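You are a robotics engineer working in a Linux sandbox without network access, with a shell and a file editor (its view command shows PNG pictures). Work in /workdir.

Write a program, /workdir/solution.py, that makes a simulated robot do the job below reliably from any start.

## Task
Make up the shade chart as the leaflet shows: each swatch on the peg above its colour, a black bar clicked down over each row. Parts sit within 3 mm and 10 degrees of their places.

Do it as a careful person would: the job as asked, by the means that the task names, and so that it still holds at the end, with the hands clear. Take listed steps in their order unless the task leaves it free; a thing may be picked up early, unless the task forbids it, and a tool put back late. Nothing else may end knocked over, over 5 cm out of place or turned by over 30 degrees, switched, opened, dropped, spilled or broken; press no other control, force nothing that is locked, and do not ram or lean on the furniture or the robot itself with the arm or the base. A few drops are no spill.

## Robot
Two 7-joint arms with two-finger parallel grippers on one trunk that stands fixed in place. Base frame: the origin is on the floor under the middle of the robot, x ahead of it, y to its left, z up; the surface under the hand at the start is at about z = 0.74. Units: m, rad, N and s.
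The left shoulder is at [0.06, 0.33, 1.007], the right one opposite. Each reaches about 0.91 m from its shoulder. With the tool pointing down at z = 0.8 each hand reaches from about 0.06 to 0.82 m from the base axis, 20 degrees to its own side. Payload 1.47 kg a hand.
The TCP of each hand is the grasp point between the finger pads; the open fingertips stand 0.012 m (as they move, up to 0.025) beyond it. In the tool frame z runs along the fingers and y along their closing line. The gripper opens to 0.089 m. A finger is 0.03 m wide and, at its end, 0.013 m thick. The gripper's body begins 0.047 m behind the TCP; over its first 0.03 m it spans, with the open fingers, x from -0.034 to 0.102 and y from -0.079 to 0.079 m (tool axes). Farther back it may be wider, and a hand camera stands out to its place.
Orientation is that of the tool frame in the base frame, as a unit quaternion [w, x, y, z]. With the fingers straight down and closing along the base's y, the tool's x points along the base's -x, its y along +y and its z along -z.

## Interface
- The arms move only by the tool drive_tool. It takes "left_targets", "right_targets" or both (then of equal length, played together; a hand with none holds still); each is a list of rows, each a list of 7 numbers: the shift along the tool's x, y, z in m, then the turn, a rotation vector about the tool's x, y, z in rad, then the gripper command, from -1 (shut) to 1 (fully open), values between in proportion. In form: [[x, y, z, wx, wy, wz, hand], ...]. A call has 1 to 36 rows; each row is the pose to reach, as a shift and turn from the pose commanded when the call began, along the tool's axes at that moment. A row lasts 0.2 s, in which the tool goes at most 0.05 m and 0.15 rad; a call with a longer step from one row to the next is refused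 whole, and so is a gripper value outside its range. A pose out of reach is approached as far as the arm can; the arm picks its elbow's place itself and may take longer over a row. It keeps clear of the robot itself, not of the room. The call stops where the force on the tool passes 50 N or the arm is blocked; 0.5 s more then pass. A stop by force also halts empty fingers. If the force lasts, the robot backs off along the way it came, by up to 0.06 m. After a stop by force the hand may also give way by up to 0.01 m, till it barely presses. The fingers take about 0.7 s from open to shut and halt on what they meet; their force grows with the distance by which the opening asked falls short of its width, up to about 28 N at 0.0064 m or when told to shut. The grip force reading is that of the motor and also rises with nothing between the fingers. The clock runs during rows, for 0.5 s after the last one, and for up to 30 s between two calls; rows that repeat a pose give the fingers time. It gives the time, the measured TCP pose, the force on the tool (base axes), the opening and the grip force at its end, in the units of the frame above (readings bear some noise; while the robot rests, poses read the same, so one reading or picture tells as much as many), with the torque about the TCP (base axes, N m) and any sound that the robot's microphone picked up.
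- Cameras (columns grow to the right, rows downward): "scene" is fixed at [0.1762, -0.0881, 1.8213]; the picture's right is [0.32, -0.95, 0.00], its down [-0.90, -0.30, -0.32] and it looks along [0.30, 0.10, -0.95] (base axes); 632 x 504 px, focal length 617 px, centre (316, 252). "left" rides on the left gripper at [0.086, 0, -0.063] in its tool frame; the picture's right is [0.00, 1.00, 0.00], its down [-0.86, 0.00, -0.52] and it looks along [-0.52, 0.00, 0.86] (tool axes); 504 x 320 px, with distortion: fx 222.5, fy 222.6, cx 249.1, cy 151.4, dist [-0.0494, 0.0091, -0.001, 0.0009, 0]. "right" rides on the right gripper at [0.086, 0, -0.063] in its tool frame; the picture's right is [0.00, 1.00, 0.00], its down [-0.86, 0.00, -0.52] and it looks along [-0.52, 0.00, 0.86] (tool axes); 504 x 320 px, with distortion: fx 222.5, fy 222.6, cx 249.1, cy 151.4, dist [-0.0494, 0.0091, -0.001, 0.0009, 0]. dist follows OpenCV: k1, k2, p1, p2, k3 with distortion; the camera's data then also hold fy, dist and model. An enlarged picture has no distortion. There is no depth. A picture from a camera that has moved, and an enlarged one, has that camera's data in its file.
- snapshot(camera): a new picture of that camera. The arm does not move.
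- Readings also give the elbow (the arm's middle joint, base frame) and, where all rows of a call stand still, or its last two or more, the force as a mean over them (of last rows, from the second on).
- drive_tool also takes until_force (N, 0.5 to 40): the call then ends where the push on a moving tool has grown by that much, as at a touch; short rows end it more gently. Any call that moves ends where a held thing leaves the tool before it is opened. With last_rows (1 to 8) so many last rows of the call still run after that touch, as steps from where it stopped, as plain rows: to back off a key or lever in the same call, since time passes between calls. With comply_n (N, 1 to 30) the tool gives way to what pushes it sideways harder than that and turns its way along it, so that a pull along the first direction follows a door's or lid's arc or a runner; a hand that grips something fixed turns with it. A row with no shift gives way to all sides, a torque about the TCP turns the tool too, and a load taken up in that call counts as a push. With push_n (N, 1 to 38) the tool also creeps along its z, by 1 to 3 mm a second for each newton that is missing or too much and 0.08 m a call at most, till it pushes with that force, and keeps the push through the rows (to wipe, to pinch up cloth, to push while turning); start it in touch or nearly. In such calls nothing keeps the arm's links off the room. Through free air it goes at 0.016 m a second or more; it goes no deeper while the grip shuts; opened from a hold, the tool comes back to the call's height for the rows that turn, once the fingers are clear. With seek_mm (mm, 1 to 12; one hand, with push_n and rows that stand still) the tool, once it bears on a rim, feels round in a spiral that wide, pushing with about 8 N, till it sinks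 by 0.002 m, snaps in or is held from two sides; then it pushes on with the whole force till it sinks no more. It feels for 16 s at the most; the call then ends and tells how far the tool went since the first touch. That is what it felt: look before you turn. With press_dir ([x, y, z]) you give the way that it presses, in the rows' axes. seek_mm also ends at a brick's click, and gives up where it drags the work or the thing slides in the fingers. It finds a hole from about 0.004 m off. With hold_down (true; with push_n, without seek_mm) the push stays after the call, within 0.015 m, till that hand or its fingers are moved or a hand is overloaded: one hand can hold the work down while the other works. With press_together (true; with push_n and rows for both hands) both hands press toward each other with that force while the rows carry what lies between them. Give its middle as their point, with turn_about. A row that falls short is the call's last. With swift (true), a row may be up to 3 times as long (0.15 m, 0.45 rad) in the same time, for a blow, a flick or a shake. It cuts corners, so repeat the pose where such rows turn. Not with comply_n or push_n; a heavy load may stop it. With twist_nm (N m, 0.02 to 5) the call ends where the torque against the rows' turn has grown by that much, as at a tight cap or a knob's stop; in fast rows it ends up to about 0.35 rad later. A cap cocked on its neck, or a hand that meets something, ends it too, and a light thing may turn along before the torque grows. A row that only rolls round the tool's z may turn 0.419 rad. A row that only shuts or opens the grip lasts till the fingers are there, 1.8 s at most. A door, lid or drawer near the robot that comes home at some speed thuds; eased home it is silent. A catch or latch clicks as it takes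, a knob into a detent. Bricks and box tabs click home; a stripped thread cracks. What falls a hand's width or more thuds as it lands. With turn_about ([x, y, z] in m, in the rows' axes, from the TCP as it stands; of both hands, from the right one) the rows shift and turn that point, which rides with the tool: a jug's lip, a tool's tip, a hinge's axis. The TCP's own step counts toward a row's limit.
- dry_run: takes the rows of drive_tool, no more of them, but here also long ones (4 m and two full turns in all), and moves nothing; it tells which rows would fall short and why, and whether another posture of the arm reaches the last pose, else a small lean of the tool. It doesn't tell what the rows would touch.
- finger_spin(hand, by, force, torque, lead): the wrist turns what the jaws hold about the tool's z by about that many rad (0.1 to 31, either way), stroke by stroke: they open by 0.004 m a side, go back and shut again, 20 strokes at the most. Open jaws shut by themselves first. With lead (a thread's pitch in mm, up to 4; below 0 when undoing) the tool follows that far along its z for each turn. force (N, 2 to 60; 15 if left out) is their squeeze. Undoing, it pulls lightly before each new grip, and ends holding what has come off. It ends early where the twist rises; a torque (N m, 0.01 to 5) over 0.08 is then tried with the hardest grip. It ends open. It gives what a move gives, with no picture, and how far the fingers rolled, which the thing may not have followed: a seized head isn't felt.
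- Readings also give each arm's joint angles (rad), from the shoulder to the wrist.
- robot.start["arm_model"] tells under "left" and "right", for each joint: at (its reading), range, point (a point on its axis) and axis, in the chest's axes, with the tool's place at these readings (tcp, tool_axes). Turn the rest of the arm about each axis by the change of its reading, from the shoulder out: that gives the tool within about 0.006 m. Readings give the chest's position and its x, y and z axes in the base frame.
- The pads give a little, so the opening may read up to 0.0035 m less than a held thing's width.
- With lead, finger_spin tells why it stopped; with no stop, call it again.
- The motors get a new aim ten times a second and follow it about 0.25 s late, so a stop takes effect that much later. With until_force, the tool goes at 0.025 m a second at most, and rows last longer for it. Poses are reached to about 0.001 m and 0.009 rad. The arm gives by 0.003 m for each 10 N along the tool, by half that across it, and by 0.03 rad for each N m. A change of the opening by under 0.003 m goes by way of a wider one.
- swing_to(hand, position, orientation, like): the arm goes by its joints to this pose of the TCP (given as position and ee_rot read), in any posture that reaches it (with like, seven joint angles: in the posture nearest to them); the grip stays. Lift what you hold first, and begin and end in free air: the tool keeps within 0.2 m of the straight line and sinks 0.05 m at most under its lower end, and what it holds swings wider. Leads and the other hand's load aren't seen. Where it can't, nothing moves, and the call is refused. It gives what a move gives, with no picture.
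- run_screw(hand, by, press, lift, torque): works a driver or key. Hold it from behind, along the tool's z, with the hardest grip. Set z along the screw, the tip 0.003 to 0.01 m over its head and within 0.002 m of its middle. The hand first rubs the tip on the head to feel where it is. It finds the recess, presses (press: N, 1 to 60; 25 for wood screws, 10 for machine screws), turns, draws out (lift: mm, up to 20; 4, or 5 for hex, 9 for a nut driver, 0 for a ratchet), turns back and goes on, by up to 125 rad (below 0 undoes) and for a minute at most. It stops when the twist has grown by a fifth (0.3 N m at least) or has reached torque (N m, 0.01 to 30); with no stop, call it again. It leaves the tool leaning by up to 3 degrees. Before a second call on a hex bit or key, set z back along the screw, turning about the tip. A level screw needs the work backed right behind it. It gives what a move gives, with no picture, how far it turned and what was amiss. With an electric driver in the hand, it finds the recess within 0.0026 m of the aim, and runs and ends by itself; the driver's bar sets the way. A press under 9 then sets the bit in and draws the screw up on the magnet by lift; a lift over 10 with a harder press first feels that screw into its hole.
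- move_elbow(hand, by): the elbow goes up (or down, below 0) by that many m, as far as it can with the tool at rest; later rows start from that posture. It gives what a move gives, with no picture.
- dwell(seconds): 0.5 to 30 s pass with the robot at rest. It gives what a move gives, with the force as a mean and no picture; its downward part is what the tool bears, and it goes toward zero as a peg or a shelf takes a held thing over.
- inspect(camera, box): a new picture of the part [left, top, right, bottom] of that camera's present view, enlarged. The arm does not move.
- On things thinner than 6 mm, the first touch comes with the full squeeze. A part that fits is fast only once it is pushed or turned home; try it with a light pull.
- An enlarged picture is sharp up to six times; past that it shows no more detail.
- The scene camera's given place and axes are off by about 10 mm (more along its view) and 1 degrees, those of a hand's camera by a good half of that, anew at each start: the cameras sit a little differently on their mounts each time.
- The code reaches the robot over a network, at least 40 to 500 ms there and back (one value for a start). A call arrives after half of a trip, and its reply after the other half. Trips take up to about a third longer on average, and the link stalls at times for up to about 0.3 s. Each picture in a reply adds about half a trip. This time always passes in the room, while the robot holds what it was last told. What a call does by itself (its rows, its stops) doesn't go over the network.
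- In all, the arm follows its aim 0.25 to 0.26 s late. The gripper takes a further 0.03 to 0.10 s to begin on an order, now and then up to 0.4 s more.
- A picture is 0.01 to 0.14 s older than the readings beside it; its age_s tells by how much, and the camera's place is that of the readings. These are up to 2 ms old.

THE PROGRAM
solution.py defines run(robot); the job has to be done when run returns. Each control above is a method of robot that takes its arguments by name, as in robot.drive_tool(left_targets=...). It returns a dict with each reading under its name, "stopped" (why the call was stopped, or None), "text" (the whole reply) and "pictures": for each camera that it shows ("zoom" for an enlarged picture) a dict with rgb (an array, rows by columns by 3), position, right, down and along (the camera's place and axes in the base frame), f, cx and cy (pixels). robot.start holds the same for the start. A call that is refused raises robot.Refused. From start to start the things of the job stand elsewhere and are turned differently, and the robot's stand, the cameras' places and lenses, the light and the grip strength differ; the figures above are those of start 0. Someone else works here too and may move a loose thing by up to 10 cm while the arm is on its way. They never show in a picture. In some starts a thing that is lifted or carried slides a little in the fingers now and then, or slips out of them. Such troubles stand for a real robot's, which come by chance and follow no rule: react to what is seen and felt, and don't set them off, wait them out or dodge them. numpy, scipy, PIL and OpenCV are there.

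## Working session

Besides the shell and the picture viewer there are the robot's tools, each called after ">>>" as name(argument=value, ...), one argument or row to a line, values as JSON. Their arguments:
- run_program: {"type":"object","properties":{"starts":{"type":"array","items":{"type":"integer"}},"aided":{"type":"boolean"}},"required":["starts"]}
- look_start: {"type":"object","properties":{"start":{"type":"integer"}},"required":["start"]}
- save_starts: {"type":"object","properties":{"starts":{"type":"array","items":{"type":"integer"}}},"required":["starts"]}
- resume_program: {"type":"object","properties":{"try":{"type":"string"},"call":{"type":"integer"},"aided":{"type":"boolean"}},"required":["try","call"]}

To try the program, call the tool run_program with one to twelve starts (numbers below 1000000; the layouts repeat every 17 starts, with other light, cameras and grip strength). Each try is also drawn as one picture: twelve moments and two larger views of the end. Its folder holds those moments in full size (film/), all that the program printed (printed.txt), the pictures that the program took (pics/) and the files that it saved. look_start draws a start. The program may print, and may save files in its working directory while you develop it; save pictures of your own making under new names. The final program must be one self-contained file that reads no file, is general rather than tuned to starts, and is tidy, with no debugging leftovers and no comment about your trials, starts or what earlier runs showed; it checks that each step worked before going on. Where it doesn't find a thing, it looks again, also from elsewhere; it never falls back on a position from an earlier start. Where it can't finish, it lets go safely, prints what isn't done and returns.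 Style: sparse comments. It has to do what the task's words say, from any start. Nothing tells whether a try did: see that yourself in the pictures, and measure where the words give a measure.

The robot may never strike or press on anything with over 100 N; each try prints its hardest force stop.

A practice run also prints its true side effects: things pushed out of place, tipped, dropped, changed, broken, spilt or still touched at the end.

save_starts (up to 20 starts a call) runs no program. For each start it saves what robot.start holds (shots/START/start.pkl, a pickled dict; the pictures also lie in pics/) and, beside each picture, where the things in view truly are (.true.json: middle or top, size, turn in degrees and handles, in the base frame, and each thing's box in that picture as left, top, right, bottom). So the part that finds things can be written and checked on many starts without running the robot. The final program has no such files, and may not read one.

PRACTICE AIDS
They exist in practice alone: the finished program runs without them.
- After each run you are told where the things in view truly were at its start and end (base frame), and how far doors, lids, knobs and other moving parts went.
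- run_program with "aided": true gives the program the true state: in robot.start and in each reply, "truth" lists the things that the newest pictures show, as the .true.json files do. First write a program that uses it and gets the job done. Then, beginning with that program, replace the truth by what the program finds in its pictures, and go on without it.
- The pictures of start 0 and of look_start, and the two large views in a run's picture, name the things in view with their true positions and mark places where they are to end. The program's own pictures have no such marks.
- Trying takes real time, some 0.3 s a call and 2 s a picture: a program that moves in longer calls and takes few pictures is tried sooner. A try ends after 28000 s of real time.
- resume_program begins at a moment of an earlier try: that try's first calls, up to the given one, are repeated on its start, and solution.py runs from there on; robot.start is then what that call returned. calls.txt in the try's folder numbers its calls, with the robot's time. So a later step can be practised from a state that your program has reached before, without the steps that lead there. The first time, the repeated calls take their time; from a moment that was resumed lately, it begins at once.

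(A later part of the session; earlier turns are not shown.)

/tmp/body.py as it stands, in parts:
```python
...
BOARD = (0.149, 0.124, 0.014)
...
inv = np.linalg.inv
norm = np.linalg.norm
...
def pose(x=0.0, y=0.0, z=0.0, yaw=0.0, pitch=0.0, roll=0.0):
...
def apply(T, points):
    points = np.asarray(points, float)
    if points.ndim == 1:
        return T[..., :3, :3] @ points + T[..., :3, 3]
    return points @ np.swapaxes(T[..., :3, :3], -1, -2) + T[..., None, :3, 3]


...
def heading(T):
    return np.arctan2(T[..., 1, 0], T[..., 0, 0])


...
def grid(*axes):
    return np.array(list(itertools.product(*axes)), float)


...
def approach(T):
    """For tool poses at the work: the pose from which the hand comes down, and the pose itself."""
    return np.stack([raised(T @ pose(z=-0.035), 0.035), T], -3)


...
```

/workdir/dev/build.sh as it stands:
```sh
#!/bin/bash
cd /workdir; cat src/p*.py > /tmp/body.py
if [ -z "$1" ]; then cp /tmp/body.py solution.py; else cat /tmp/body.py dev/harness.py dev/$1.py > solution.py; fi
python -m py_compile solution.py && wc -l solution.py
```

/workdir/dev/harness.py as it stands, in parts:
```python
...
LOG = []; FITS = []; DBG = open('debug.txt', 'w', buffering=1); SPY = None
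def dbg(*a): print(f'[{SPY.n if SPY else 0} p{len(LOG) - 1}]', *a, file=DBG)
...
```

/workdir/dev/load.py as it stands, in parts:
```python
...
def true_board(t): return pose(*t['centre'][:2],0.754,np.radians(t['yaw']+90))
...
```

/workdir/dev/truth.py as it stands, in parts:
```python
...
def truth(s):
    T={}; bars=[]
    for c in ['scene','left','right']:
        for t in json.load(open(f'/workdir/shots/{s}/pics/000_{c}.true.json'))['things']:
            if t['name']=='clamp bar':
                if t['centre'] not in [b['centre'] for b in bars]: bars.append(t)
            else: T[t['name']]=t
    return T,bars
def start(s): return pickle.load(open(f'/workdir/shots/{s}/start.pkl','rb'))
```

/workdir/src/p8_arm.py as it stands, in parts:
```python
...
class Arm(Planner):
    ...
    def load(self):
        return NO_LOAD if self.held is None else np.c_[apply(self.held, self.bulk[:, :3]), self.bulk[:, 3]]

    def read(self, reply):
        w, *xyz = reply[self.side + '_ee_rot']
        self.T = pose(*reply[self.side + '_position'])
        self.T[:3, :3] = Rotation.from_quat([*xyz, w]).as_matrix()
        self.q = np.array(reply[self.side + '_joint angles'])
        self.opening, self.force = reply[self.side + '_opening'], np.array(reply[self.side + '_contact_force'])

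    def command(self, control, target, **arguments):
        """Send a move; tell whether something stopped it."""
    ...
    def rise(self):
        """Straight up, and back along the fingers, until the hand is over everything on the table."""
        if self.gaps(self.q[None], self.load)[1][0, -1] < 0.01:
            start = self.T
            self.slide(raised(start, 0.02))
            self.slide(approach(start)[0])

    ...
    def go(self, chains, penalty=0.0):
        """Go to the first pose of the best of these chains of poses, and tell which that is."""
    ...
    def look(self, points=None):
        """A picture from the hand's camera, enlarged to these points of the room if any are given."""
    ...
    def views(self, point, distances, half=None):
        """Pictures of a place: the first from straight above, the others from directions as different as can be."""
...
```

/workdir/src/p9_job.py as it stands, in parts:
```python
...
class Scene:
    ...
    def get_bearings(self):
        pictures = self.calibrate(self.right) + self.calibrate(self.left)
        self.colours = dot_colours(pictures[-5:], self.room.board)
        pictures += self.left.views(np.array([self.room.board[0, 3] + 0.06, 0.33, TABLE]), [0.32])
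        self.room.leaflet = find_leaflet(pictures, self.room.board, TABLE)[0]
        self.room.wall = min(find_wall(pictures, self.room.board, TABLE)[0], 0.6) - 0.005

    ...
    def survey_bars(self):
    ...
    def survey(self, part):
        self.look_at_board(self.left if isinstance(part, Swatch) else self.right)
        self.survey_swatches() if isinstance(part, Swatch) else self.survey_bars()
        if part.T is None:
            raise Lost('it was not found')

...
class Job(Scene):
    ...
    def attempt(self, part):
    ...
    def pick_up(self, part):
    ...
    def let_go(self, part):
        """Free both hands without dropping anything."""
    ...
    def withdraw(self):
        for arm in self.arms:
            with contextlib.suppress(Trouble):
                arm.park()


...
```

View /workdir/runs/016_start6/film.png

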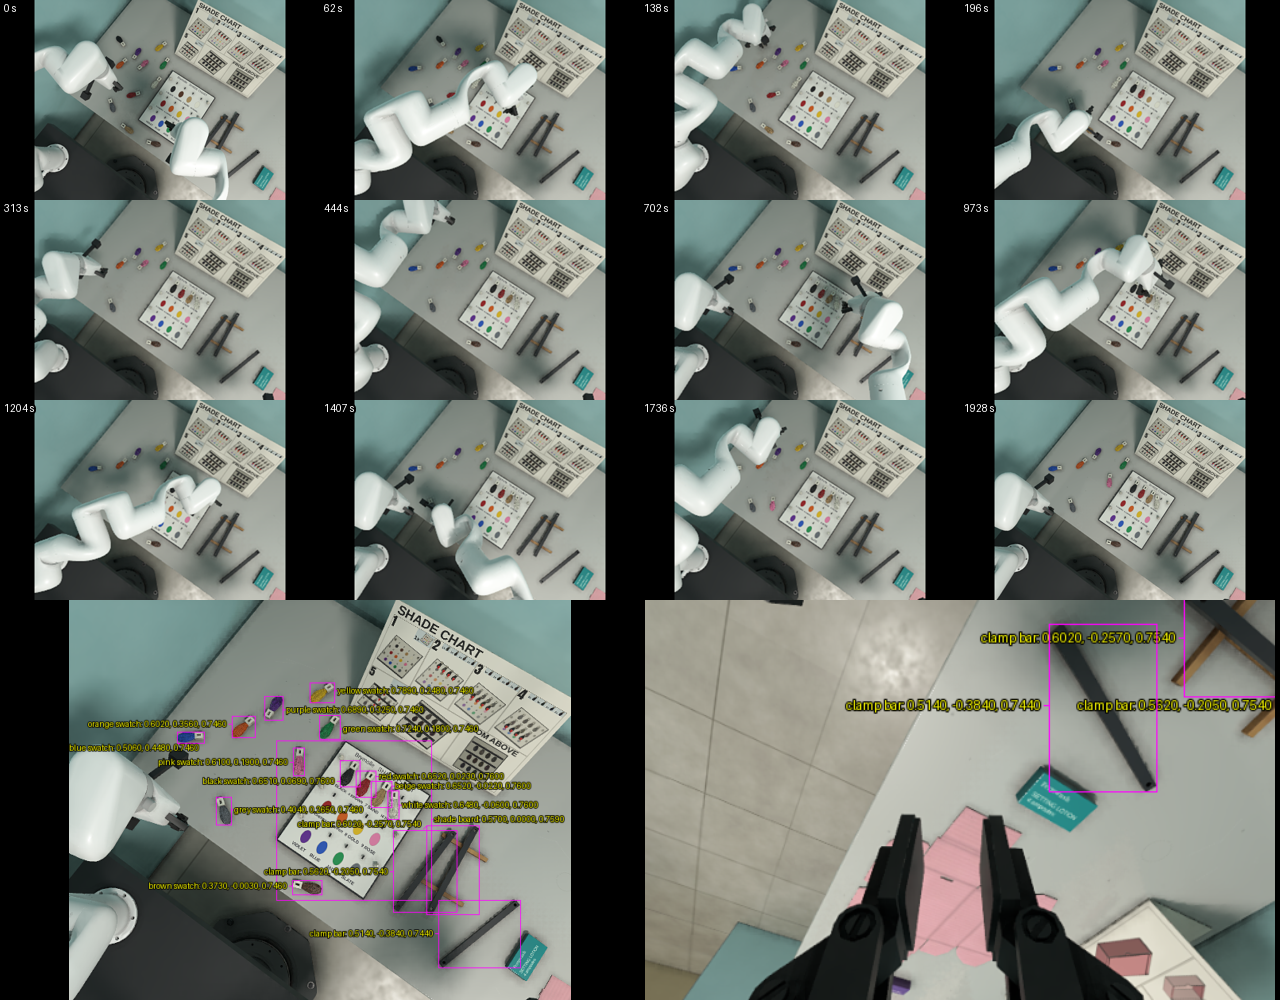

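```bash
cd /workdir && grep -v "fit follow\|fit find_sw" runs/016_start2/debug.txt | cut -c1-200 | sed -n '/=== swatch 4 attempt 1/,/=== swatch 5/p'; grep "true white" runs/016_start2/debug.txt | cut -c1-150 | head -30
```

```text
[124 p33] === swatch 4 attempt 1 t=241.7
[126 p34]   fit measure<pick_up q 0.95 shift [-0.  -0.2 -0.4] [ 0.1 -0.1 -0.3] true white d [0.8 1.2 0.4] yaw -1.2 tilt 0
[131 p34]   descend pick_up to -0.6 F [-0.3 -0.5  0.1] off [-0.2 -0.4] 
[132 p34] picked left exact True opening 0.0167 held [ 2.7  0.  26.5] lean 0 cam side -1.0
[132 p34] set_down
[139 p34]   descend set_down to -0.4 F [ 0.8 -0.1  0.4] off [-0.5 -0.2] 
[142 p34] --- done False
[142 p34] === swatch 4 attempt 2 t=270.0
[146 p35]   fit measure<pick_up q 0.84 shift [1.7 2.2 0.2] [ 0.1 -0.   0.9] true white d [-0.4 -2.5 -0.1] yaw -0.9 tilt 0
[151 p35]   descend pick_up to 0.7 F [ 0.7  0.6 -0.1] off [-0.3 -0.4] 
[152 p35] picked right exact True opening 0.0163 held [ 2.6  0.  27.8] lean 0 cam side -1.0
[152 p35] put_on
[155 p35] NOTE swing_to ['swing', 'travel', 'go'] ['stopped (right hand): the held thing left the tool; the commanded pose is now the measured one'] stopped (right hand): the held thing left the tool;
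[155 p35] POSTURE [ 0.06  0.83  0.42  1.22 -0.33  1.16 -2.66] [0.148, 0.812, 0.429, 1.269, -0.344, 1.131, -2.089]
[155 p35] TROUBLE in put_on Lost it slipped out of the fingers
[155 p35] let_go
[156 p35] --- done False
[156 p35] === swatch 4 attempt 3 t=292.4
[156 p35] survey leads [array([ 0.6576, -0.0574])]
[176 p44] surveyed swatch 4:[0.555 0.11  0.74 ] swatch 5:[0.561 0.245 0.74 ] swatch 6:[0.657 0.461 0.74 ] swatch 7:[0.736 0.226 0.74 ] swatch 8:[0.66  0.125 0.74 ] swatch 9:[0.427 0.29  0.74 ] swatch 
[178 p45]   fit measure<pick_up q 0.73 shift [ 0.3 -0.7 -0.3] [-0.2  0.1 -1.4] true white d [ 1.1  0.7 -1.7] yaw -179.8 tilt 172
[183 p45]   descend pick_up to 1.1 F [-0.1 -0.1  0.4] off [ 0.2 -0.2] 
[184 p45] picked left exact True opening 0.016 held [10.2  0.  29.2] lean 17 cam side -1.0
[184 p45] put_on
[189 p46]   descend hover_over_seat to 20.4 F [ 0.2 -0.2 -0.3] off [-0.3 -0. ] 
[191 p48]   fit measure_hold<hover_over_seat q 0.62 shift [ 0.1 -0.1  0. ] [-0.  -0.  -0.3] true white d [ 1.6 -0.2 -1.1] yaw -179.5 tilt 171
[191 p48]   fit measure_hold<hover_over_seat q 0.75 shift [ 5.2 -0.3  0.3] [-0.  -9.6  0.3] true white d [-2.3  0.1  3. ] yaw -179.9 tilt 171
[193 p48] TROUBLE in put_on NoWay the left arm cannot get there
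[193 p48] let_go
[193 p48] set_down
[195 p48] NOTE drive_tool ['slide', 'descend', 'set_down'] ['stopped in row 3 (left hand): the held thing left the tool; the commanded pose is now the measured one'] stopped in row 3 (left hand): the 
[195 p48] TROUBLE in descend Lost it slipped out of the fingers
[196 p48] --- done False
[196 p48] === swatch 4 attempt 4 t=362.1
[196 p48] survey leads [array([0.5217, 0.1599])]
[214 p56] surveyed swatch 4:[0.523 0.158 0.74 ] swatch 5:[0.56  0.246 0.74 ] swatch 6:[0.657 0.46  0.74 ] swatch 7:[0.736 0.226 0.74 ] swatch 8:[0.659 0.126 0.74 ] swatch 9:[0.427 0.291 0.74 ] swatch 
[216 p57]   fit measure<pick_up q 0.72 shift [-0.3  0.6  0.9] [-0.1 -0.8  0.6] true white d [ 0.6  1.  -2.5] yaw -179.7 tilt 172
[221 p57]   descend pick_up to 0.8 F [ 0.4  0.6 -0.6] off [-0.3 -0.7] 
[222 p57] picked left exact True opening 0.016 held [10.2  0.  29.1] lean 18 cam side -1.0
[222 p57] put_on
[227 p58]   descend hover_over_seat to 20.1 F [-0.1 -0.1  0. ] off [0.6 1.1] 
[229 p60]   fit measure_hold<hover_over_seat q 0.48 shift [-0.7  0.5  0. ] [-0.  -0.  -0.4] true white d [ 0.9 -0.9 -2.7] yaw -179.1 tilt 173
[229 p60]   fit measure_hold<hover_over_seat q 0.72 shift [ 1.5  0.2 -1. ] [-0.1 -7.6  0.1] true white d [-0.6 -0.4  1.5] yaw -179.6 tilt 173
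[230 p60] NOTE drive_tool ['slide', 'descend', 'put_on'] ['left hand out of reach, approached as far as the arm can: row 2 (row 2: the arm is stretched; short by 0.003 m and 0.07 rad)'] 
[231 p60] NOTE drive_tool ['slide', 'descend', 'put_on'] ['left hand out of reach, approached as far as the arm can: row 1 (row 1: the arm is stretched; short by 0.004 m and 0.052 rad)'] 
[232 p60] NOTE drive_tool ['slide', 'descend', 'put_on'] ['left hand out of reach, approached as far as the arm can: row 1 (row 1: the arm is stretched; short by 0.005 m and 0.035 rad)'] 
[233 p60] NOTE drive_tool ['slide', 'descend', 'put_on'] ['left hand out of reach, approached as far as the arm can: row 1 (row 1: the arm is stretched; short by 0.007 m and 0.035 rad)'] 
[234 p60] NOTE drive_tool ['slide', 'descend', 'put_on'] ['left hand out of reach, approached as far as the arm can: row 1 (row 1: the arm is stretched; short by 0.009 m and 0.035 rad)'] 
[235 p60] NOTE drive_tool ['slide', 'descend', 'put_on'] ['left hand out of reach, approached as far as the arm can: row 1 (row 1: the arm is stretched; short by 0.01 m and 0.035 rad)'] 
[236 p60] NOTE drive_tool ['slide', 'descend', 'put_on'] ['left hand out of reach, approached as far as the arm can: row 1 (row 1: the arm is stretched; short by 0.011 m and 0.035 rad)'] 
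[236 p60]   descend put_on to 11.1 F [0.1 0.  0.4] off [-6.3  4. ] 
[238 p60] TROUBLE in put_on NoWay the left arm cannot get there
[238 p60] let_go
[238 p60] set_down
[244 p60]   descend set_down to -1.8 F [ 1.6 -0.4  0.3] off [-0.2 -0.2] 
[247 p60] --- done False
[247 p60] === swatch 4 attempt 5 t=441.5
[247 p60] survey leads [array([0.5203, 0.1603])]
[262 p67] surveyed swatch 4:[0.521 0.159 0.74 ] swatch 5:[0.56  0.245 0.74 ] swatch 6:[0.658 0.461 0.74 ] swatch 7:[0.735 0.226 0.74 ] swatch 8:[0.659 0.125 0.74 ] swatch 9:[0.426 0.292 0.74 ] swatch 
[268 p68]   fit measure<pick_up q 0.79 shift [-1.6  0.5  0.4] [ 0.1 -0.4 -0.1] true white d [ 1.4 -0.5 -2.3] yaw -179.2 tilt 172
[273 p68]   descend pick_up to -0.7 F [ 0.8  0.3 -0.4] off [ 0.2 -0.2] 
[274 p68] picked right exact True opening 0.0161 held [ 2.4  0.  26.4] lean 1 cam side -1.0
[274 p68] put_on
[279 p69]   descend hover_over_seat to 19.1 F [ 0.  -0.6 -0.5] off [-0.3 -0. ] 
[281 p71]   fit measure_hold<hover_over_seat q 0.67 shift [ 2.7 -0.3  0. ] [ 0.   0.  -0.3] true white d [-1.1  0.4 -1.8] yaw -179.8 tilt 172
[281 p71]   fit measure_hold<hover_over_seat q 0.74 shift [ 2.8 -0.4  0.5] [ 0.  -8.2 -0.1] true white d [-0.4  0.6  1.1] yaw -180.0 tilt 172
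[288 p71]   descend put_on to 0.6 F [3.9 2.7 0. ] off [0.6 0.1] 
[293 p72]   fit measure<put_on q 0.75 shift [-0.9 -0.3  0.2] [-0.1 -0.5 -0.6] true white d [ 0.   0.1 -1.7] yaw -178.6 tilt 172
[293 p72] --- done True
[293 p72] === swatch 5 attempt 1 t=522.2
[34 p14]   fit find_swatches<survey_swatches q 0.89 shift [-0.2 -0.5  0. ] [ 0.   0.  -0.7] true white d [0.7 0.4 0. ] yaw -0.3 tilt 0
[36 p15]   fit find_swatches<survey_swatches q 0.89 shift [ 0.1 -0.1  0. ] [  0.    0.  -14.5] true white d [0.7 1.1 0. ] yaw -1.5 tilt 0
[126 p34]   fit measure<pick_up q 0.95 shift [-0.  -0.2 -0.4] [ 0.1 -0.1 -0.3] true white d [0.8 1.2 0.4] yaw -1.2 tilt 0
[146 p35]   fit measure<pick_up q 0.84 shift [1.7 2.2 0.2] [ 0.1 -0.   0.9] true white d [-0.4 -2.5 -0.1] yaw -0.9 tilt 0
[162 p37]   fit find_swatches<survey_swatches q 0.74 shift [-1.  -0.6  0. ] [ 0.   0.  21.5] true white d [ 10.9  -7.8 -16. ] yaw -173.5 tilt 172
[164 p38]   fit find_swatches<survey_swatches q 0.77 shift [-0.3 -0.7  0. ] [  0.    0.  -16.2] true white d [ 0.8  1.6 -2. ] yaw 179.2 tilt 172
[166 p39]   fit find_swatches<survey_swatches q 0.80 shift [-0.3 -0.3  0. ] [  0.    0.  -11.8] true white d [ 1.8  2.3 -2. ] yaw 174.8 tilt 172
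[176 p44]   fit find_swatches<survey_swatches q 0.88 shift [-0.4 -0.1  0. ] [  0.    0.  -15.8] true white d [ 1.4  0.6 -2. ] yaw 178.8 tilt 172
[178 p45]   fit measure<pick_up q 0.73 shift [ 0.3 -0.7 -0.3] [-0.2  0.1 -1.4] true white d [ 1.1  0.7 -1.7] yaw -179.8 tilt 172
[191 p48]   fit measure_hold<hover_over_seat q 0.62 shift [ 0.1 -0.1  0. ] [-0.  -0.  -0.3] true white d [ 1.6 -0.2 -1.1] yaw -179.5 tilt 171
[191 p48]   fit measure_hold<hover_over_seat q 0.75 shift [ 5.2 -0.3  0.3] [-0.  -9.6  0.3] true white d [-2.3  0.1  3. ] yaw -179.9 tilt 171
[201 p50]   fit find_swatches<survey_swatches q 0.78 shift [-2.4  1.2  0. ] [  0.    0.  -19.6] true white d [ 0.7  2.  -2. ] yaw 178.6 tilt 172
[203 p51]   fit find_swatches<survey_swatches q 0.80 shift [ 0.8 -0.2  0. ] [ 0.   0.  -6.9] true white d [ 0.2  1.4 -2. ] yaw -179.1 tilt 172
[205 p52]   fit find_swatches<survey_swatches q 0.77 shift [-1.1  0.1  0. ] [  0.    0.  -18.6] true white d [ 1.   1.8 -2. ] yaw 177.6 tilt 172
[216 p57]   fit measure<pick_up q 0.72 shift [-0.3  0.6  0.9] [-0.1 -0.8  0.6] true white d [ 0.6  1.  -2.5] yaw -179.7 tilt 172
[229 p60]   fit measure_hold<hover_over_seat q 0.48 shift [-0.7  0.5  0. ] [-0.  -0.  -0.4] true white d [ 0.9 -0.9 -2.7] yaw -179.1 tilt 173
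[229 p60]   fit measure_hold<hover_over_seat q 0.72 shift [ 1.5  0.2 -1. ] [-0.1 -7.6  0.1] true white d [-0.6 -0.4  1.5] yaw -179.6 tilt 173
[252 p62]   fit find_swatches<survey_swatches q 0.84 shift [-1.  -0.1  0. ] [  0.    0.  -15.2] true white d [ 0.2 -0.2 -2. ] yaw -179.8 tilt 172
[254 p63]   fit find_swatches<survey_swatches q 0.84 shift [-1.2 -0.2  0. ] [ 0.   0.  14.3] true white d [-0.1  0.  -2. ] yaw -179.3 tilt 172
[256 p64]   fit find_swatches<survey_swatches q 0.80 shift [-0.3  0.7  0. ] [  0.   0. -13.] true white d [ 0.6  0.2 -2. ] yaw 178.0 tilt 172
[268 p68]   fit measure<pick_up q 0.79 shift [-1.6  0.5  0.4] [ 0.1 -0.4 -0.1] true white d [ 1.4 -0.5 -2.3] yaw -179.2 tilt 172
[281 p71]   fit measure_hold<hover_over_seat q 0.67 shift [ 2.7 -0.3  0. ] [ 0.   0.  -0.3] true white d [-1.1  0.4 -1.8] yaw -179.8 tilt 172
[281 p71]   fit measure_hold<hover_over_seat q 0.74 shift [ 2.8 -0.4  0.5] [ 0.  -8.2 -0.1] true white d [-0.4  0.6  1.1] yaw -180.0 tilt 172
[293 p72]   fit measure<put_on q 0.75 shift [-0.9 -0.3  0.2] [-0.1 -0.5 -0.6] true white d [ 0.   0.1 -1.7] yaw -178.6 tilt 172
[515 p114]   fit measure<review q 0.89 shift [-2.  -1.1  0. ] [ 0.  -0.5 -1.8] true white d [-0.3 -1.4 -1.5] yaw -177.9 tilt 172
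```

```bash
cd /workdir && cat runs/016_start2/debug.txt | cut -c1-200 | sed -n '/=== bar 3 attempt 1/,/=== bar 3 attempt 5/p' | grep -v "fit follow"; echo; cat runs/016_start10/debug.txt | cut -c1-200 | sed -n '/=== bar 2 attempt 1/,/=== bar 2 attempt 3/p;/=== bar 3 attempt 1/,/=== bar 3 attempt 3/p' | grep -v "fit follow"
```

```text
[668 p131] === bar 3 attempt 1 t=1029.1
[671 p132]   fit measure<pick_up q 0.54 shift [ 3.5 -0.7  2.1] [ 0.   0.2 -0.2] true clamp d [-3.2  1.5 -1.2] yaw 0.3 tilt 0
[671 p132] TROUBLE in pick_up Lost it is no longer where it was
[671 p132] let_go
[671 p132] --- done False
[671 p132] === bar 3 attempt 2 t=1033.8
[671 p132] survey leads [array([ 0.6307, -0.3968])]
[681 p137]   fit find_bars<survey_bars q 0.58 shift [ 0.3  0.2 -1. ] [0.1 0.3 0. ] true clamp d [-0.4  0.2  0.5] yaw -0.0 tilt 0
[681 p137]   fit find_bars<survey_bars q 0.24 shift [ 1.3  0.6 -0.1] [-0.   0.2 -0.1] true clamp d [ -97.8 -244.6   -6.7] yaw -85.9 tilt 0
[681 p137]   fit find_bars<survey_bars q 0.26 shift [2.7 1.6 0.5] [-0.   1.  -0.5] true clamp d [-109.1 -237.3  -18.3] yaw -88.4 tilt 0
[681 p137]   fit find_bars<survey_bars q 0.58 shift [ 0.   0.2 -1. ] [0.1 0.3 0. ] true clamp d [-0.4  0.2  0.5] yaw -0.0 tilt 0
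[681 p137]   fit find_bars<survey_bars q 0.58 shift [ 0.1  0.3 -1. ] [0.1 0.3 0. ] true clamp d [-0.4  0.2  0.5] yaw -0.0 tilt 0
[681 p137]   fit find_bars<survey_bars q 0.18 shift [ 1.6 -1.  -1.3] [-0.1  0.5 -0.3] true clamp d [114.7  75.9   1.8] yaw 5.8 tilt 0
[681 p137]   fit find_bars<survey_bars q 0.58 shift [ 0.5  1.  -1. ] [0.  0.3 0. ] true clamp d [-0.4  0.2  0.4] yaw -0.0 tilt 0
[681 p137] surveyed bar 3:[ 0.631 -0.396  0.739]
[683 p138]   fit measure<pick_up q 0.49 shift [ 2.4 -0.4  1.4] [ 0.  -0.4 -0.3] true clamp d [-2.8  0.6 -1. ] yaw 0.2 tilt 0
[683 p138] TROUBLE in pick_up Lost it is no longer where it was
[683 p138] let_go
[683 p138] --- done False
[683 p138] === bar 3 attempt 3 t=1066.3
[683 p138] survey leads [array([ 0.6314, -0.3962])]
[693 p143]   fit find_bars<survey_bars q 0.56 shift [ 0.   0.5 -1. ] [ 0.2  0.2 -0.1] true clamp d [-0.2  0.4  0.5] yaw 0.1 tilt 0
[693 p143]   fit find_bars<survey_bars q 0.56 shift [ 0.1  0.3 -1. ] [ 0.2  0.2 -0.1] true clamp d [-0.2  0.4  0.5] yaw 0.1 tilt 0
[693 p143]   fit find_bars<survey_bars q 0.56 shift [ 0.5  0.5 -1. ] [ 0.2  0.2 -0.1] true clamp d [-0.2  0.4  0.5] yaw 0.1 tilt 0
[693 p143]   fit find_bars<survey_bars q 0.15 shift [-0.3 -1.2 -0.9] [-0.  -0.5  0.1] true clamp d [-23.7  76.5   0.6] yaw 6.1 tilt 0
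[693 p143]   fit find_bars<survey_bars q 0.19 shift [ 0.8 -0.1  0.2] [-0.1  0.2  0.1] true clamp d [119.9  69.9  -8.2] yaw 6.1 tilt 0
[693 p143]   fit find_bars<survey_bars q 0.56 shift [ 0.2  0.3 -1. ] [ 0.2  0.2 -0.1] true clamp d [-0.2  0.4  0.5] yaw 0.1 tilt 0
[693 p143] surveyed bar 3:[ 0.631 -0.396  0.739]
[695 p144]   fit measure<pick_up q 0.54 shift [ 2.3 -0.4  1.6] [-0.  -0.3 -0.1] true clamp d [-2.5  0.8 -1.1] yaw 0.2 tilt 0
[695 p144] TROUBLE in pick_up Lost it is no longer where it was
[695 p144] let_go
[695 p144] --- done False
[695 p144] === bar 3 attempt 4 t=1097.1
[695 p144] survey leads [array([ 0.6312, -0.3964])]
[705 p149]   fit find_bars<survey_bars q 0.53 shift [ 0.4  0.7 -1.2] [ 0.2  0.1 -0.1] true clamp d [-0.2  0.7  0.7] yaw 0.1 tilt 0
[705 p149]   fit find_bars<survey_bars q 0.53 shift [ 0.3  0.4 -1.2] [ 0.2  0.1 -0.1] true clamp d [-0.2  0.7  0.7] yaw 0.1 tilt 0
[705 p149]   fit find_bars<survey_bars q 0.53 shift [ 0.4  0.5 -1.2] [ 0.2  0.1 -0.1] true clamp d [-0.2  0.7  0.7] yaw 0.1 tilt 0
[705 p149]   fit find_bars<survey_bars q 0.53 shift [ 0.4  0.5 -1.2] [ 0.2  0.1 -0.1] true clamp d [-0.2  0.7  0.7] yaw 0.1 tilt 0
[705 p149] surveyed bar 3:[ 0.631 -0.397  0.739]
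[707 p150]   fit measure<pick_up q 0.54 shift [2.1 0.2 1.8] [-0.  -0.5 -0.1] true clamp d [-2.3  0.5 -1.1] yaw 0.2 tilt 0
[707 p150] TROUBLE in pick_up Lost it is no longer where it was
[707 p150] let_go
[707 p150] --- done False
[707 p150] === bar 3 attempt 5 t=1126.3

[658 p141] === bar 2 attempt 1 t=1052.5
[660 p141] TROUBLE in pick_up NoWay the left arm cannot get there
[660 p141] let_go
[661 p141] --- done False
[661 p141] === bar 2 attempt 2 t=1059.6
[661 p141] survey leads [array([ 0.3594, -0.46  ])]
[672 p146]   fit find_bars<survey_bars q 0.27 shift [ 0.   0.7 -1.1] [-0.  -0.3 -0.1] true clamp d [ -41.1 -331.    -3.2] yaw -76.2 tilt 0
[672 p146]   fit find_bars<survey_bars q 0.29 shift [-0.2 -0.3 -0.6] [-0.   0.7  0. ] true clamp d [ -84.5 -330.8  -15.9] yaw -76.3 tilt 0
[672 p146]   fit find_bars<survey_bars q 0.20 shift [-1.2 -0.1 -0.2] [ 0.  -0.2  0.1] true clamp d [ 39.3 -69.1  -0.4] yaw -89.1 tilt 0
[672 p146]   fit find_bars<survey_bars q 0.21 shift [-0.   0.2  0.5] [ 0.  -0.5  0. ] true clamp d [ 60.9 -69.4  -1.5] yaw -89.0 tilt 0
[672 p146]   fit find_bars<survey_bars q 0.17 shift [0.2 0.  2.1] [0.  0.7 0. ] true clamp d [ 352.9 -103.    33.8] yaw -46.4 tilt 0
[672 p146]   fit find_bars<survey_bars q 0.11 shift [1.  0.  0.1] [-0.   0.2 -0.3] true clamp d [ 328.5 -119.2  -35.3] yaw -46.8 tilt 0
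[680 p150]   fit find_bars<survey_bars q 0.71 shift [ 0.6  0.4 -1.1] [0.2 0.2 0.3] true clamp d [1.4 0.4 0.6] yaw -0.3 tilt 0
[680 p150]   fit find_bars<survey_bars q 0.68 shift [-0.  -0.3 -0.7] [ 0.2  0.2 -0.2] true clamp d [1.6 0.  0.2] yaw -0.3 tilt 0
[680 p150]   fit find_bars<survey_bars q 0.40 shift [0.9 0.6 1.6] [ 0.1  0.  -0.3] true clamp d [ 29.3 136.2  18.6] yaw -0.4 tilt 0
[680 p150]   fit find_bars<survey_bars q 0.46 shift [-0.6  0.3  1.2] [ 0.1 -0.  -0.2] true clamp d [ 80.  130.7  11.2] yaw -3.4 tilt 0
[680 p150]   fit find_bars<survey_bars q 0.34 shift [1.3 0.3 0.2] [-0.1  0.1  0.1] true clamp d [45.9 10.7 -0.6] yaw 89.9 tilt 0
[680 p150]   fit find_bars<survey_bars q 0.40 shift [0.9 0.4 0.6] [0.1 0.  0.3] true clamp d [  40.  -109.3   -0.9] yaw 89.8 tilt 0
[680 p150] surveyed bar 2:[ 0.717 -0.176  0.739] bar 3:[ 0.663 -0.346  0.739]
[681 p150] TROUBLE in pick_up NoWay the left arm cannot get there
[681 p150] let_go
[681 p150] --- done False
[681 p150] === bar 2 attempt 3 t=1115.2
[798 p175] === bar 3 attempt 1 t=1348.0
[800 p175] TROUBLE in pick_up NoWay the left arm cannot get there
[800 p175] let_go
[801 p175] --- done False
[801 p175] === bar 3 attempt 2 t=1354.8
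[801 p175] survey leads [array([ 0.3593, -0.4598])]
[812 p180]   fit find_bars<survey_bars q 0.23 shift [ 0.7  0.5 -0.1] [-0.  -0.2 -0.1] true clamp d [ 177.8 -541.1  -11.1] yaw -89.9 tilt 0
[812 p180]   fit find_bars<survey_bars q 0.27 shift [-0.1  0.3 -0.5] [ 0.  -0.3 -0.1] true clamp d [ 236.  -249.2   53.4] yaw 14.1 tilt 0
[812 p180]   fit find_bars<survey_bars q 0.18 shift [-1.2 -0.6  0.5] [0.1 0.3 0.2] true clamp d [ 223.7 -119.1    3. ] yaw -86.7 tilt 0
[812 p180]   fit find_bars<survey_bars q 0.37 shift [ 0.3 -0.7  0.5] [0.  0.  0.1] true clamp d [  31.6 -125.4   -1.2] yaw -89.4 tilt 0
[812 p180]   fit find_bars<survey_bars q 0.15 shift [-0.1 -0.   0.4] [ 0.  -0.3  0.4] true clamp d [553.4 -13.9 -19.8] yaw -45.1 tilt 0
[812 p180]   fit find_bars<survey_bars q 0.20 shift [-1.5  0.1  0.2] [-0.   0.2 -0. ] true clamp d [478.  151.9  -4.9] yaw 0.0 tilt 0
[812 p180]   fit find_bars<survey_bars q 0.12 shift [-0.8  0.2  0.8] [ 0.  -0.3 -0.2] true clamp d [497.9 -34.4 -87.1] yaw -45.9 tilt 0
[820 p184]   fit find_bars<survey_bars q 0.74 shift [ 0.4  0.4 -0.6] [0.2 0.1 0.3] true clamp d [1.6 0.2 0.1] yaw -0.3 tilt 0
[820 p184]   fit find_bars<survey_bars q 0.33 shift [-0.6  0.3  2.1] [ 0.1 -0.9  0.1] true clamp d [39.3  7.7 -3.2] yaw 89.9 tilt 0
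[820 p184]   fit find_bars<survey_bars q 0.35 shift [ 0.6 -0.3  0.4] [ 0.1  0.3 -0.3] true clamp d [39.5  6.9 -3.8] yaw 89.5 tilt 0
[820 p184]   fit find_bars<survey_bars q 0.74 shift [ 0.4  0.4 -0.6] [0.2 0.1 0.3] true clamp d [1.6 0.2 0.1] yaw -0.3 tilt 0
[820 p184] surveyed bar 3:[ 0.716 -0.176  0.739]
[821 p184] TROUBLE in pick_up NoWay the left arm cannot get there
[821 p184] let_go
[821 p184] --- done False
[821 p184] === bar 3 attempt 3 t=1410.1
```

```bash
cd /workdir && grep -v "fit " runs/016_start8/debug.txt | cut -c1-160 | sed -n '1,4p;/=== swatch 2 attempt 1/,/=== swatch 3 attempt 4/p' | grep -v "descend\|--- done"; cat > dev/t28.py <<'E'
exec(open('/workdir/dev/load.py').read())
for s in range(17):
    st=start(s); t=truth(s)
    t=t if isinstance(t,list) else list(t.values())
    B=[true_board(x) for x in t if x['name']=='shade board'][0]
    sw=np.array([x['centre'][:2] for x in t if 'swatch' in x['name']])
    d=sw-B[:2,3]
    bars=[x for x in t if x['name']=='clamp bar']
    g=[]
    for b in bars:
        T=pose(*b['centre'],np.radians(b['yaw'])); P=apply(inv(B)@T,grid(np.linspace(-.09,.09,19),(-.007,.007),[0]))
        g.append(round(1000*np.maximum(abs(P[:,0])-BOARD[0],abs(P[:,1])-BOARD[1]).min()))
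    print(s,B[:2,3].round(3),round(np.degrees(heading(B))),len(sw),'dx',d[:,0].min().round(2),d[:,0].max().round(2),'dy',d[:,1].min().round(2),d[:,1].max().round(2),'minx',sw[:,0].min(),'bar gaps',g,[b['tilt'] for b in bars])
E
cd dev; cat truth.py | head -30; OPENBLAS_NUM_THREADS=1 python t28.py
```

```text
[11 p4] cal right [-0.0007  0.0014  0.0188  0.0095  0.0022 -0.001 ] board [ 0.7248 -0.0914  0.7535] 0.008 true shade d [1.3 0.4 0. ] yaw -0.5 tilt 0
[22 p9] cal left [-0.0002 -0.0047  0.0062 -0.0064 -0.006   0.0036] board [ 0.7261 -0.0914  0.7535] -0.001 true shade d [-0.1  0.4  0. ] yaw 0.1 tilt 0
[24 p10] wall 0.500 leaflet [0.9503 0.0509 0.74  ] -0.03
[24 p10] === swatch 1 attempt 1 t=81.2
[112 p32] === swatch 2 attempt 1 t=232.2
[120 p33] picked left exact True opening 0.0159 held [ 2.7  0.  26.6] lean 0 cam side -1.0
[120 p33] set_down
[131 p33] === swatch 2 attempt 2 t=258.9
[141 p34] picked right exact True opening 0.016 held [-16.2   0.   26.5] lean 35 cam side 0.8
[141 p34] put_on
[160 p38] === swatch 3 attempt 1 t=295.1
[168 p39] picked right exact True opening 0.0162 held [ 3.1  0.  27.2] lean 0 cam side -1.0
[168 p39] set_down
[179 p39] === swatch 3 attempt 2 t=321.2
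[188 p40] picked right exact False opening 0.016 held [ 1.4  0.  26.1] lean 0 cam side -1.0
[188 p40] set_down
[199 p40] === swatch 3 attempt 3 t=347.3
[208 p41] picked right exact True opening 0.0159 held [ 3.2  0.  26.9] lean 1 cam side -1.0
[208 p41] set_down
[218 p41] === swatch 3 attempt 4 t=374.4
import json, numpy as np, pickle
def truth(s):
    T={}; bars=[]
    for c in ['scene','left','right']:
        for t in json.load(open(f'/workdir/shots/{s}/pics/000_{c}.true.json'))['things']:
            if t['name']=='clamp bar':
                if t['centre'] not in [b['centre'] for b in bars]: bars.append(t)
            else: T[t['name']]=t
    return T,bars
def start(s): return pickle.load(open(f'/workdir/shots/{s}/start.pkl','rb'))Traceback (most recent call last):
  File "/workdir/dev/t28.py", line 4, in <module>
    t=t if isinstance(t,list) else list(t.values())
                                        ^^^^^^^^
AttributeError: 'tuple' object has no attribute 'values'
```

```bash
cd /workdir/dev && sed -i 's/t=truth(s)$/t,bs=truth(s)/; s/    t=t if isinstance.*/    t=list(t.values())+bs/' t28.py && OPENBLAS_NUM_THREADS=1 python t28.py; python - <<'E'
from truth import truth
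import collections
c=collections.Counter()
for s in range(17):
    c.update(k for k in truth(s)[0] if 'swatch' not in k)
print(c)
E
```

```text
0 [ 0.504 -0.091] -3 12 dx -0.11 0.27 dy 0.19 0.51 minx 0.398 bar gaps [47, 89, 157] [0, 0, 5]
1 [ 0.658 -0.024] 180 12 dx -0.18 0.12 dy 0.17 0.47 minx 0.476 bar gaps [30, 72, 148] [0, 0, 0]
2 [ 0.581 -0.05 ] 1 12 dx -0.17 0.21 dy 0.17 0.49 minx 0.415 bar gaps [121, 69, 211] [0, 0, 0]
3 [0.512 0.005] -6 12 dx -0.13 0.2 dy 0.19 0.5 minx 0.386 bar gaps [30, 72, 116] [0, 0, 4]
4 [ 0.63 -0.08] 0 12 dx -0.16 0.21 dy 0.13 0.49 minx 0.466 bar gaps [30, 219, 168] [0, 0, 0]
5 [ 0.564 -0.075] -174 12 dx -0.17 0.21 dy 0.19 0.5 minx 0.395 bar gaps [184, 97, 139] [0, 0, 0]
6 [0.57 0.  ] 1 12 dx -0.21 0.22 dy -0.0 0.45 minx 0.358 bar gaps [66, 122, 223] [0, 0, 0]
7 [0.52 0.  ] 4 12 dx -0.2 0.22 dy 0.18 0.47 minx 0.319 bar gaps [162, 81, 111] [0, 0, 0]
8 [ 0.726 -0.091] 0 12 dx -0.19 0.2 dy 0.17 0.5 minx 0.532 bar gaps [40, 195, 124] [0, 0, 0]
9 [ 0.659 -0.097] -1 12 dx -0.11 0.26 dy 0.17 0.47 minx 0.547 bar gaps [38, 79, 134] [0, 0, 0]
10 [ 0.63 -0.03] 0 12 dx -0.18 0.29 dy 0.18 0.47 minx 0.451 bar gaps [15, 110, 183] [0, 0, 0]
11 [ 0.601 -0.105] -2 12 dx -0.14 0.24 dy 0.2 0.53 minx 0.461 bar gaps [223, 69, 156] [0, 0, 0]
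12 [ 0.518 -0.092] -1 12 dx -0.16 0.22 dy 0.16 0.46 minx 0.361 bar gaps [42, 84, 150] [0, 0, 0]
13 [ 0.626 -0.087] -3 12 dx -0.13 0.29 dy 0.19 0.46 minx 0.493 bar gaps [79, 178, 119] [3, 0, 0]
14 [ 0.418 -0.085] 0 12 dx -0.21 0.27 dy 0.18 0.47 minx 0.212 bar gaps [38, 188, 95] [5, 0, 5]
15 [ 0.554 -0.097] 1 12 dx -0.17 0.21 dy 0.18 0.5 minx 0.384 bar gaps [210, 69, 137] [0, 0, 3]
16 [ 0.48 -0.08] 0 12 dx -0.16 0.21 dy 0.19 0.48 minx 0.318 bar gaps [170, 210, 34] [0, 0, 0]
Counter({'shade board': 17})
```

```bash
cd /workdir && cat > dev/e8.py <<'E'
NAMES = 'black brown beige white red orange yellow pink purple blue green grey'.split()
def experiment(robot):
    job = Job(robot); job.get_bearings(); rnd = np.random.default_rng(int(1000 * robot.start['left_position'][0]))
    job.survey(job.swatches[0])
    def drop(part, name):
        arm, grips = job.pick_up(part)
        B = job.room.board
        at = apply(B, (rnd.uniform(-0.1, 0.1), rnd.uniform(-0.1, 0.14), 0))
        arm.rise()
        tilt = rnd.uniform(-0.35, 0.35, 2) * (rnd.random() < 0.6)
        P = pose(*at, np.linspace(0, 6.28, 12)) @ pose(z=rnd.uniform(0, 0.03), pitch=tilt[0], roll=tilt[1]) @ inv(arm.held)
        arm.go(approach(P)[:, :1], rnd.uniform(0, 1, 12))
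        arm.held = None
        d = rnd.normal(size=2); d = np.r_[d / norm(d), 0] * rnd.choice([0, 0.03, 0.05]) * 0.99
        d = arm.T[:3, :3].T @ d
        rows = [[*(d * k).tolist(), 0, 0, 0, -1 if k < 1 else -0.2] for k in (0, 1, 2)]
        arm.command(robot.drive_tool, arm.T, **{arm.side + '_targets': rows}); arm.aim = arm.T; arm.width = 0.03
        part.T = None
        arm.views(at, [0.28], 0.095)
        ts = [t for t in SPY.truth if t['name'] == name]
        if not ts: arm.look(); ts = [t for t in SPY.truth if t['name'] == name]
        t = min(ts, key=lambda t: norm(np.array(t['centre']) - at))
        dbg('DROPPED', name, np.round(apply(inv(B), t['centre']), 3), t['yaw'], t['tilt'], 'speed', round(norm(d) * 5, 2), 'tilt', tilt, 'pic', len(LOG) - 1)
        c = np.array(t['centre'])
        if name == 'clamp bar': arm.views(c, [0.33] * 4, 0.17)
        else: arm.views(c, [0.17] * 3, 0.045)
    keep = rnd.choice(12, 3, replace=False)
    for k in keep:
        with contextlib.suppress(Trouble):
            job.attempt(job.swatches[k])
    for k in range(12):
        if not job.swatches[k].done and job.swatches[k].T is not None:
            try: drop(job.swatches[k], NAMES[k] + ' swatch')
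            except Trouble: job.let_go(job.swatches[k])
    job.leads = []; job.survey_bars()
    for bar in job.bars:
        try:
            if bar.T is not None: drop(bar, 'clamp bar')
        except Trouble: job.let_go(bar)
    job.withdraw()
E
dev/build.sh e8
```

```text
1433 solution.py
```

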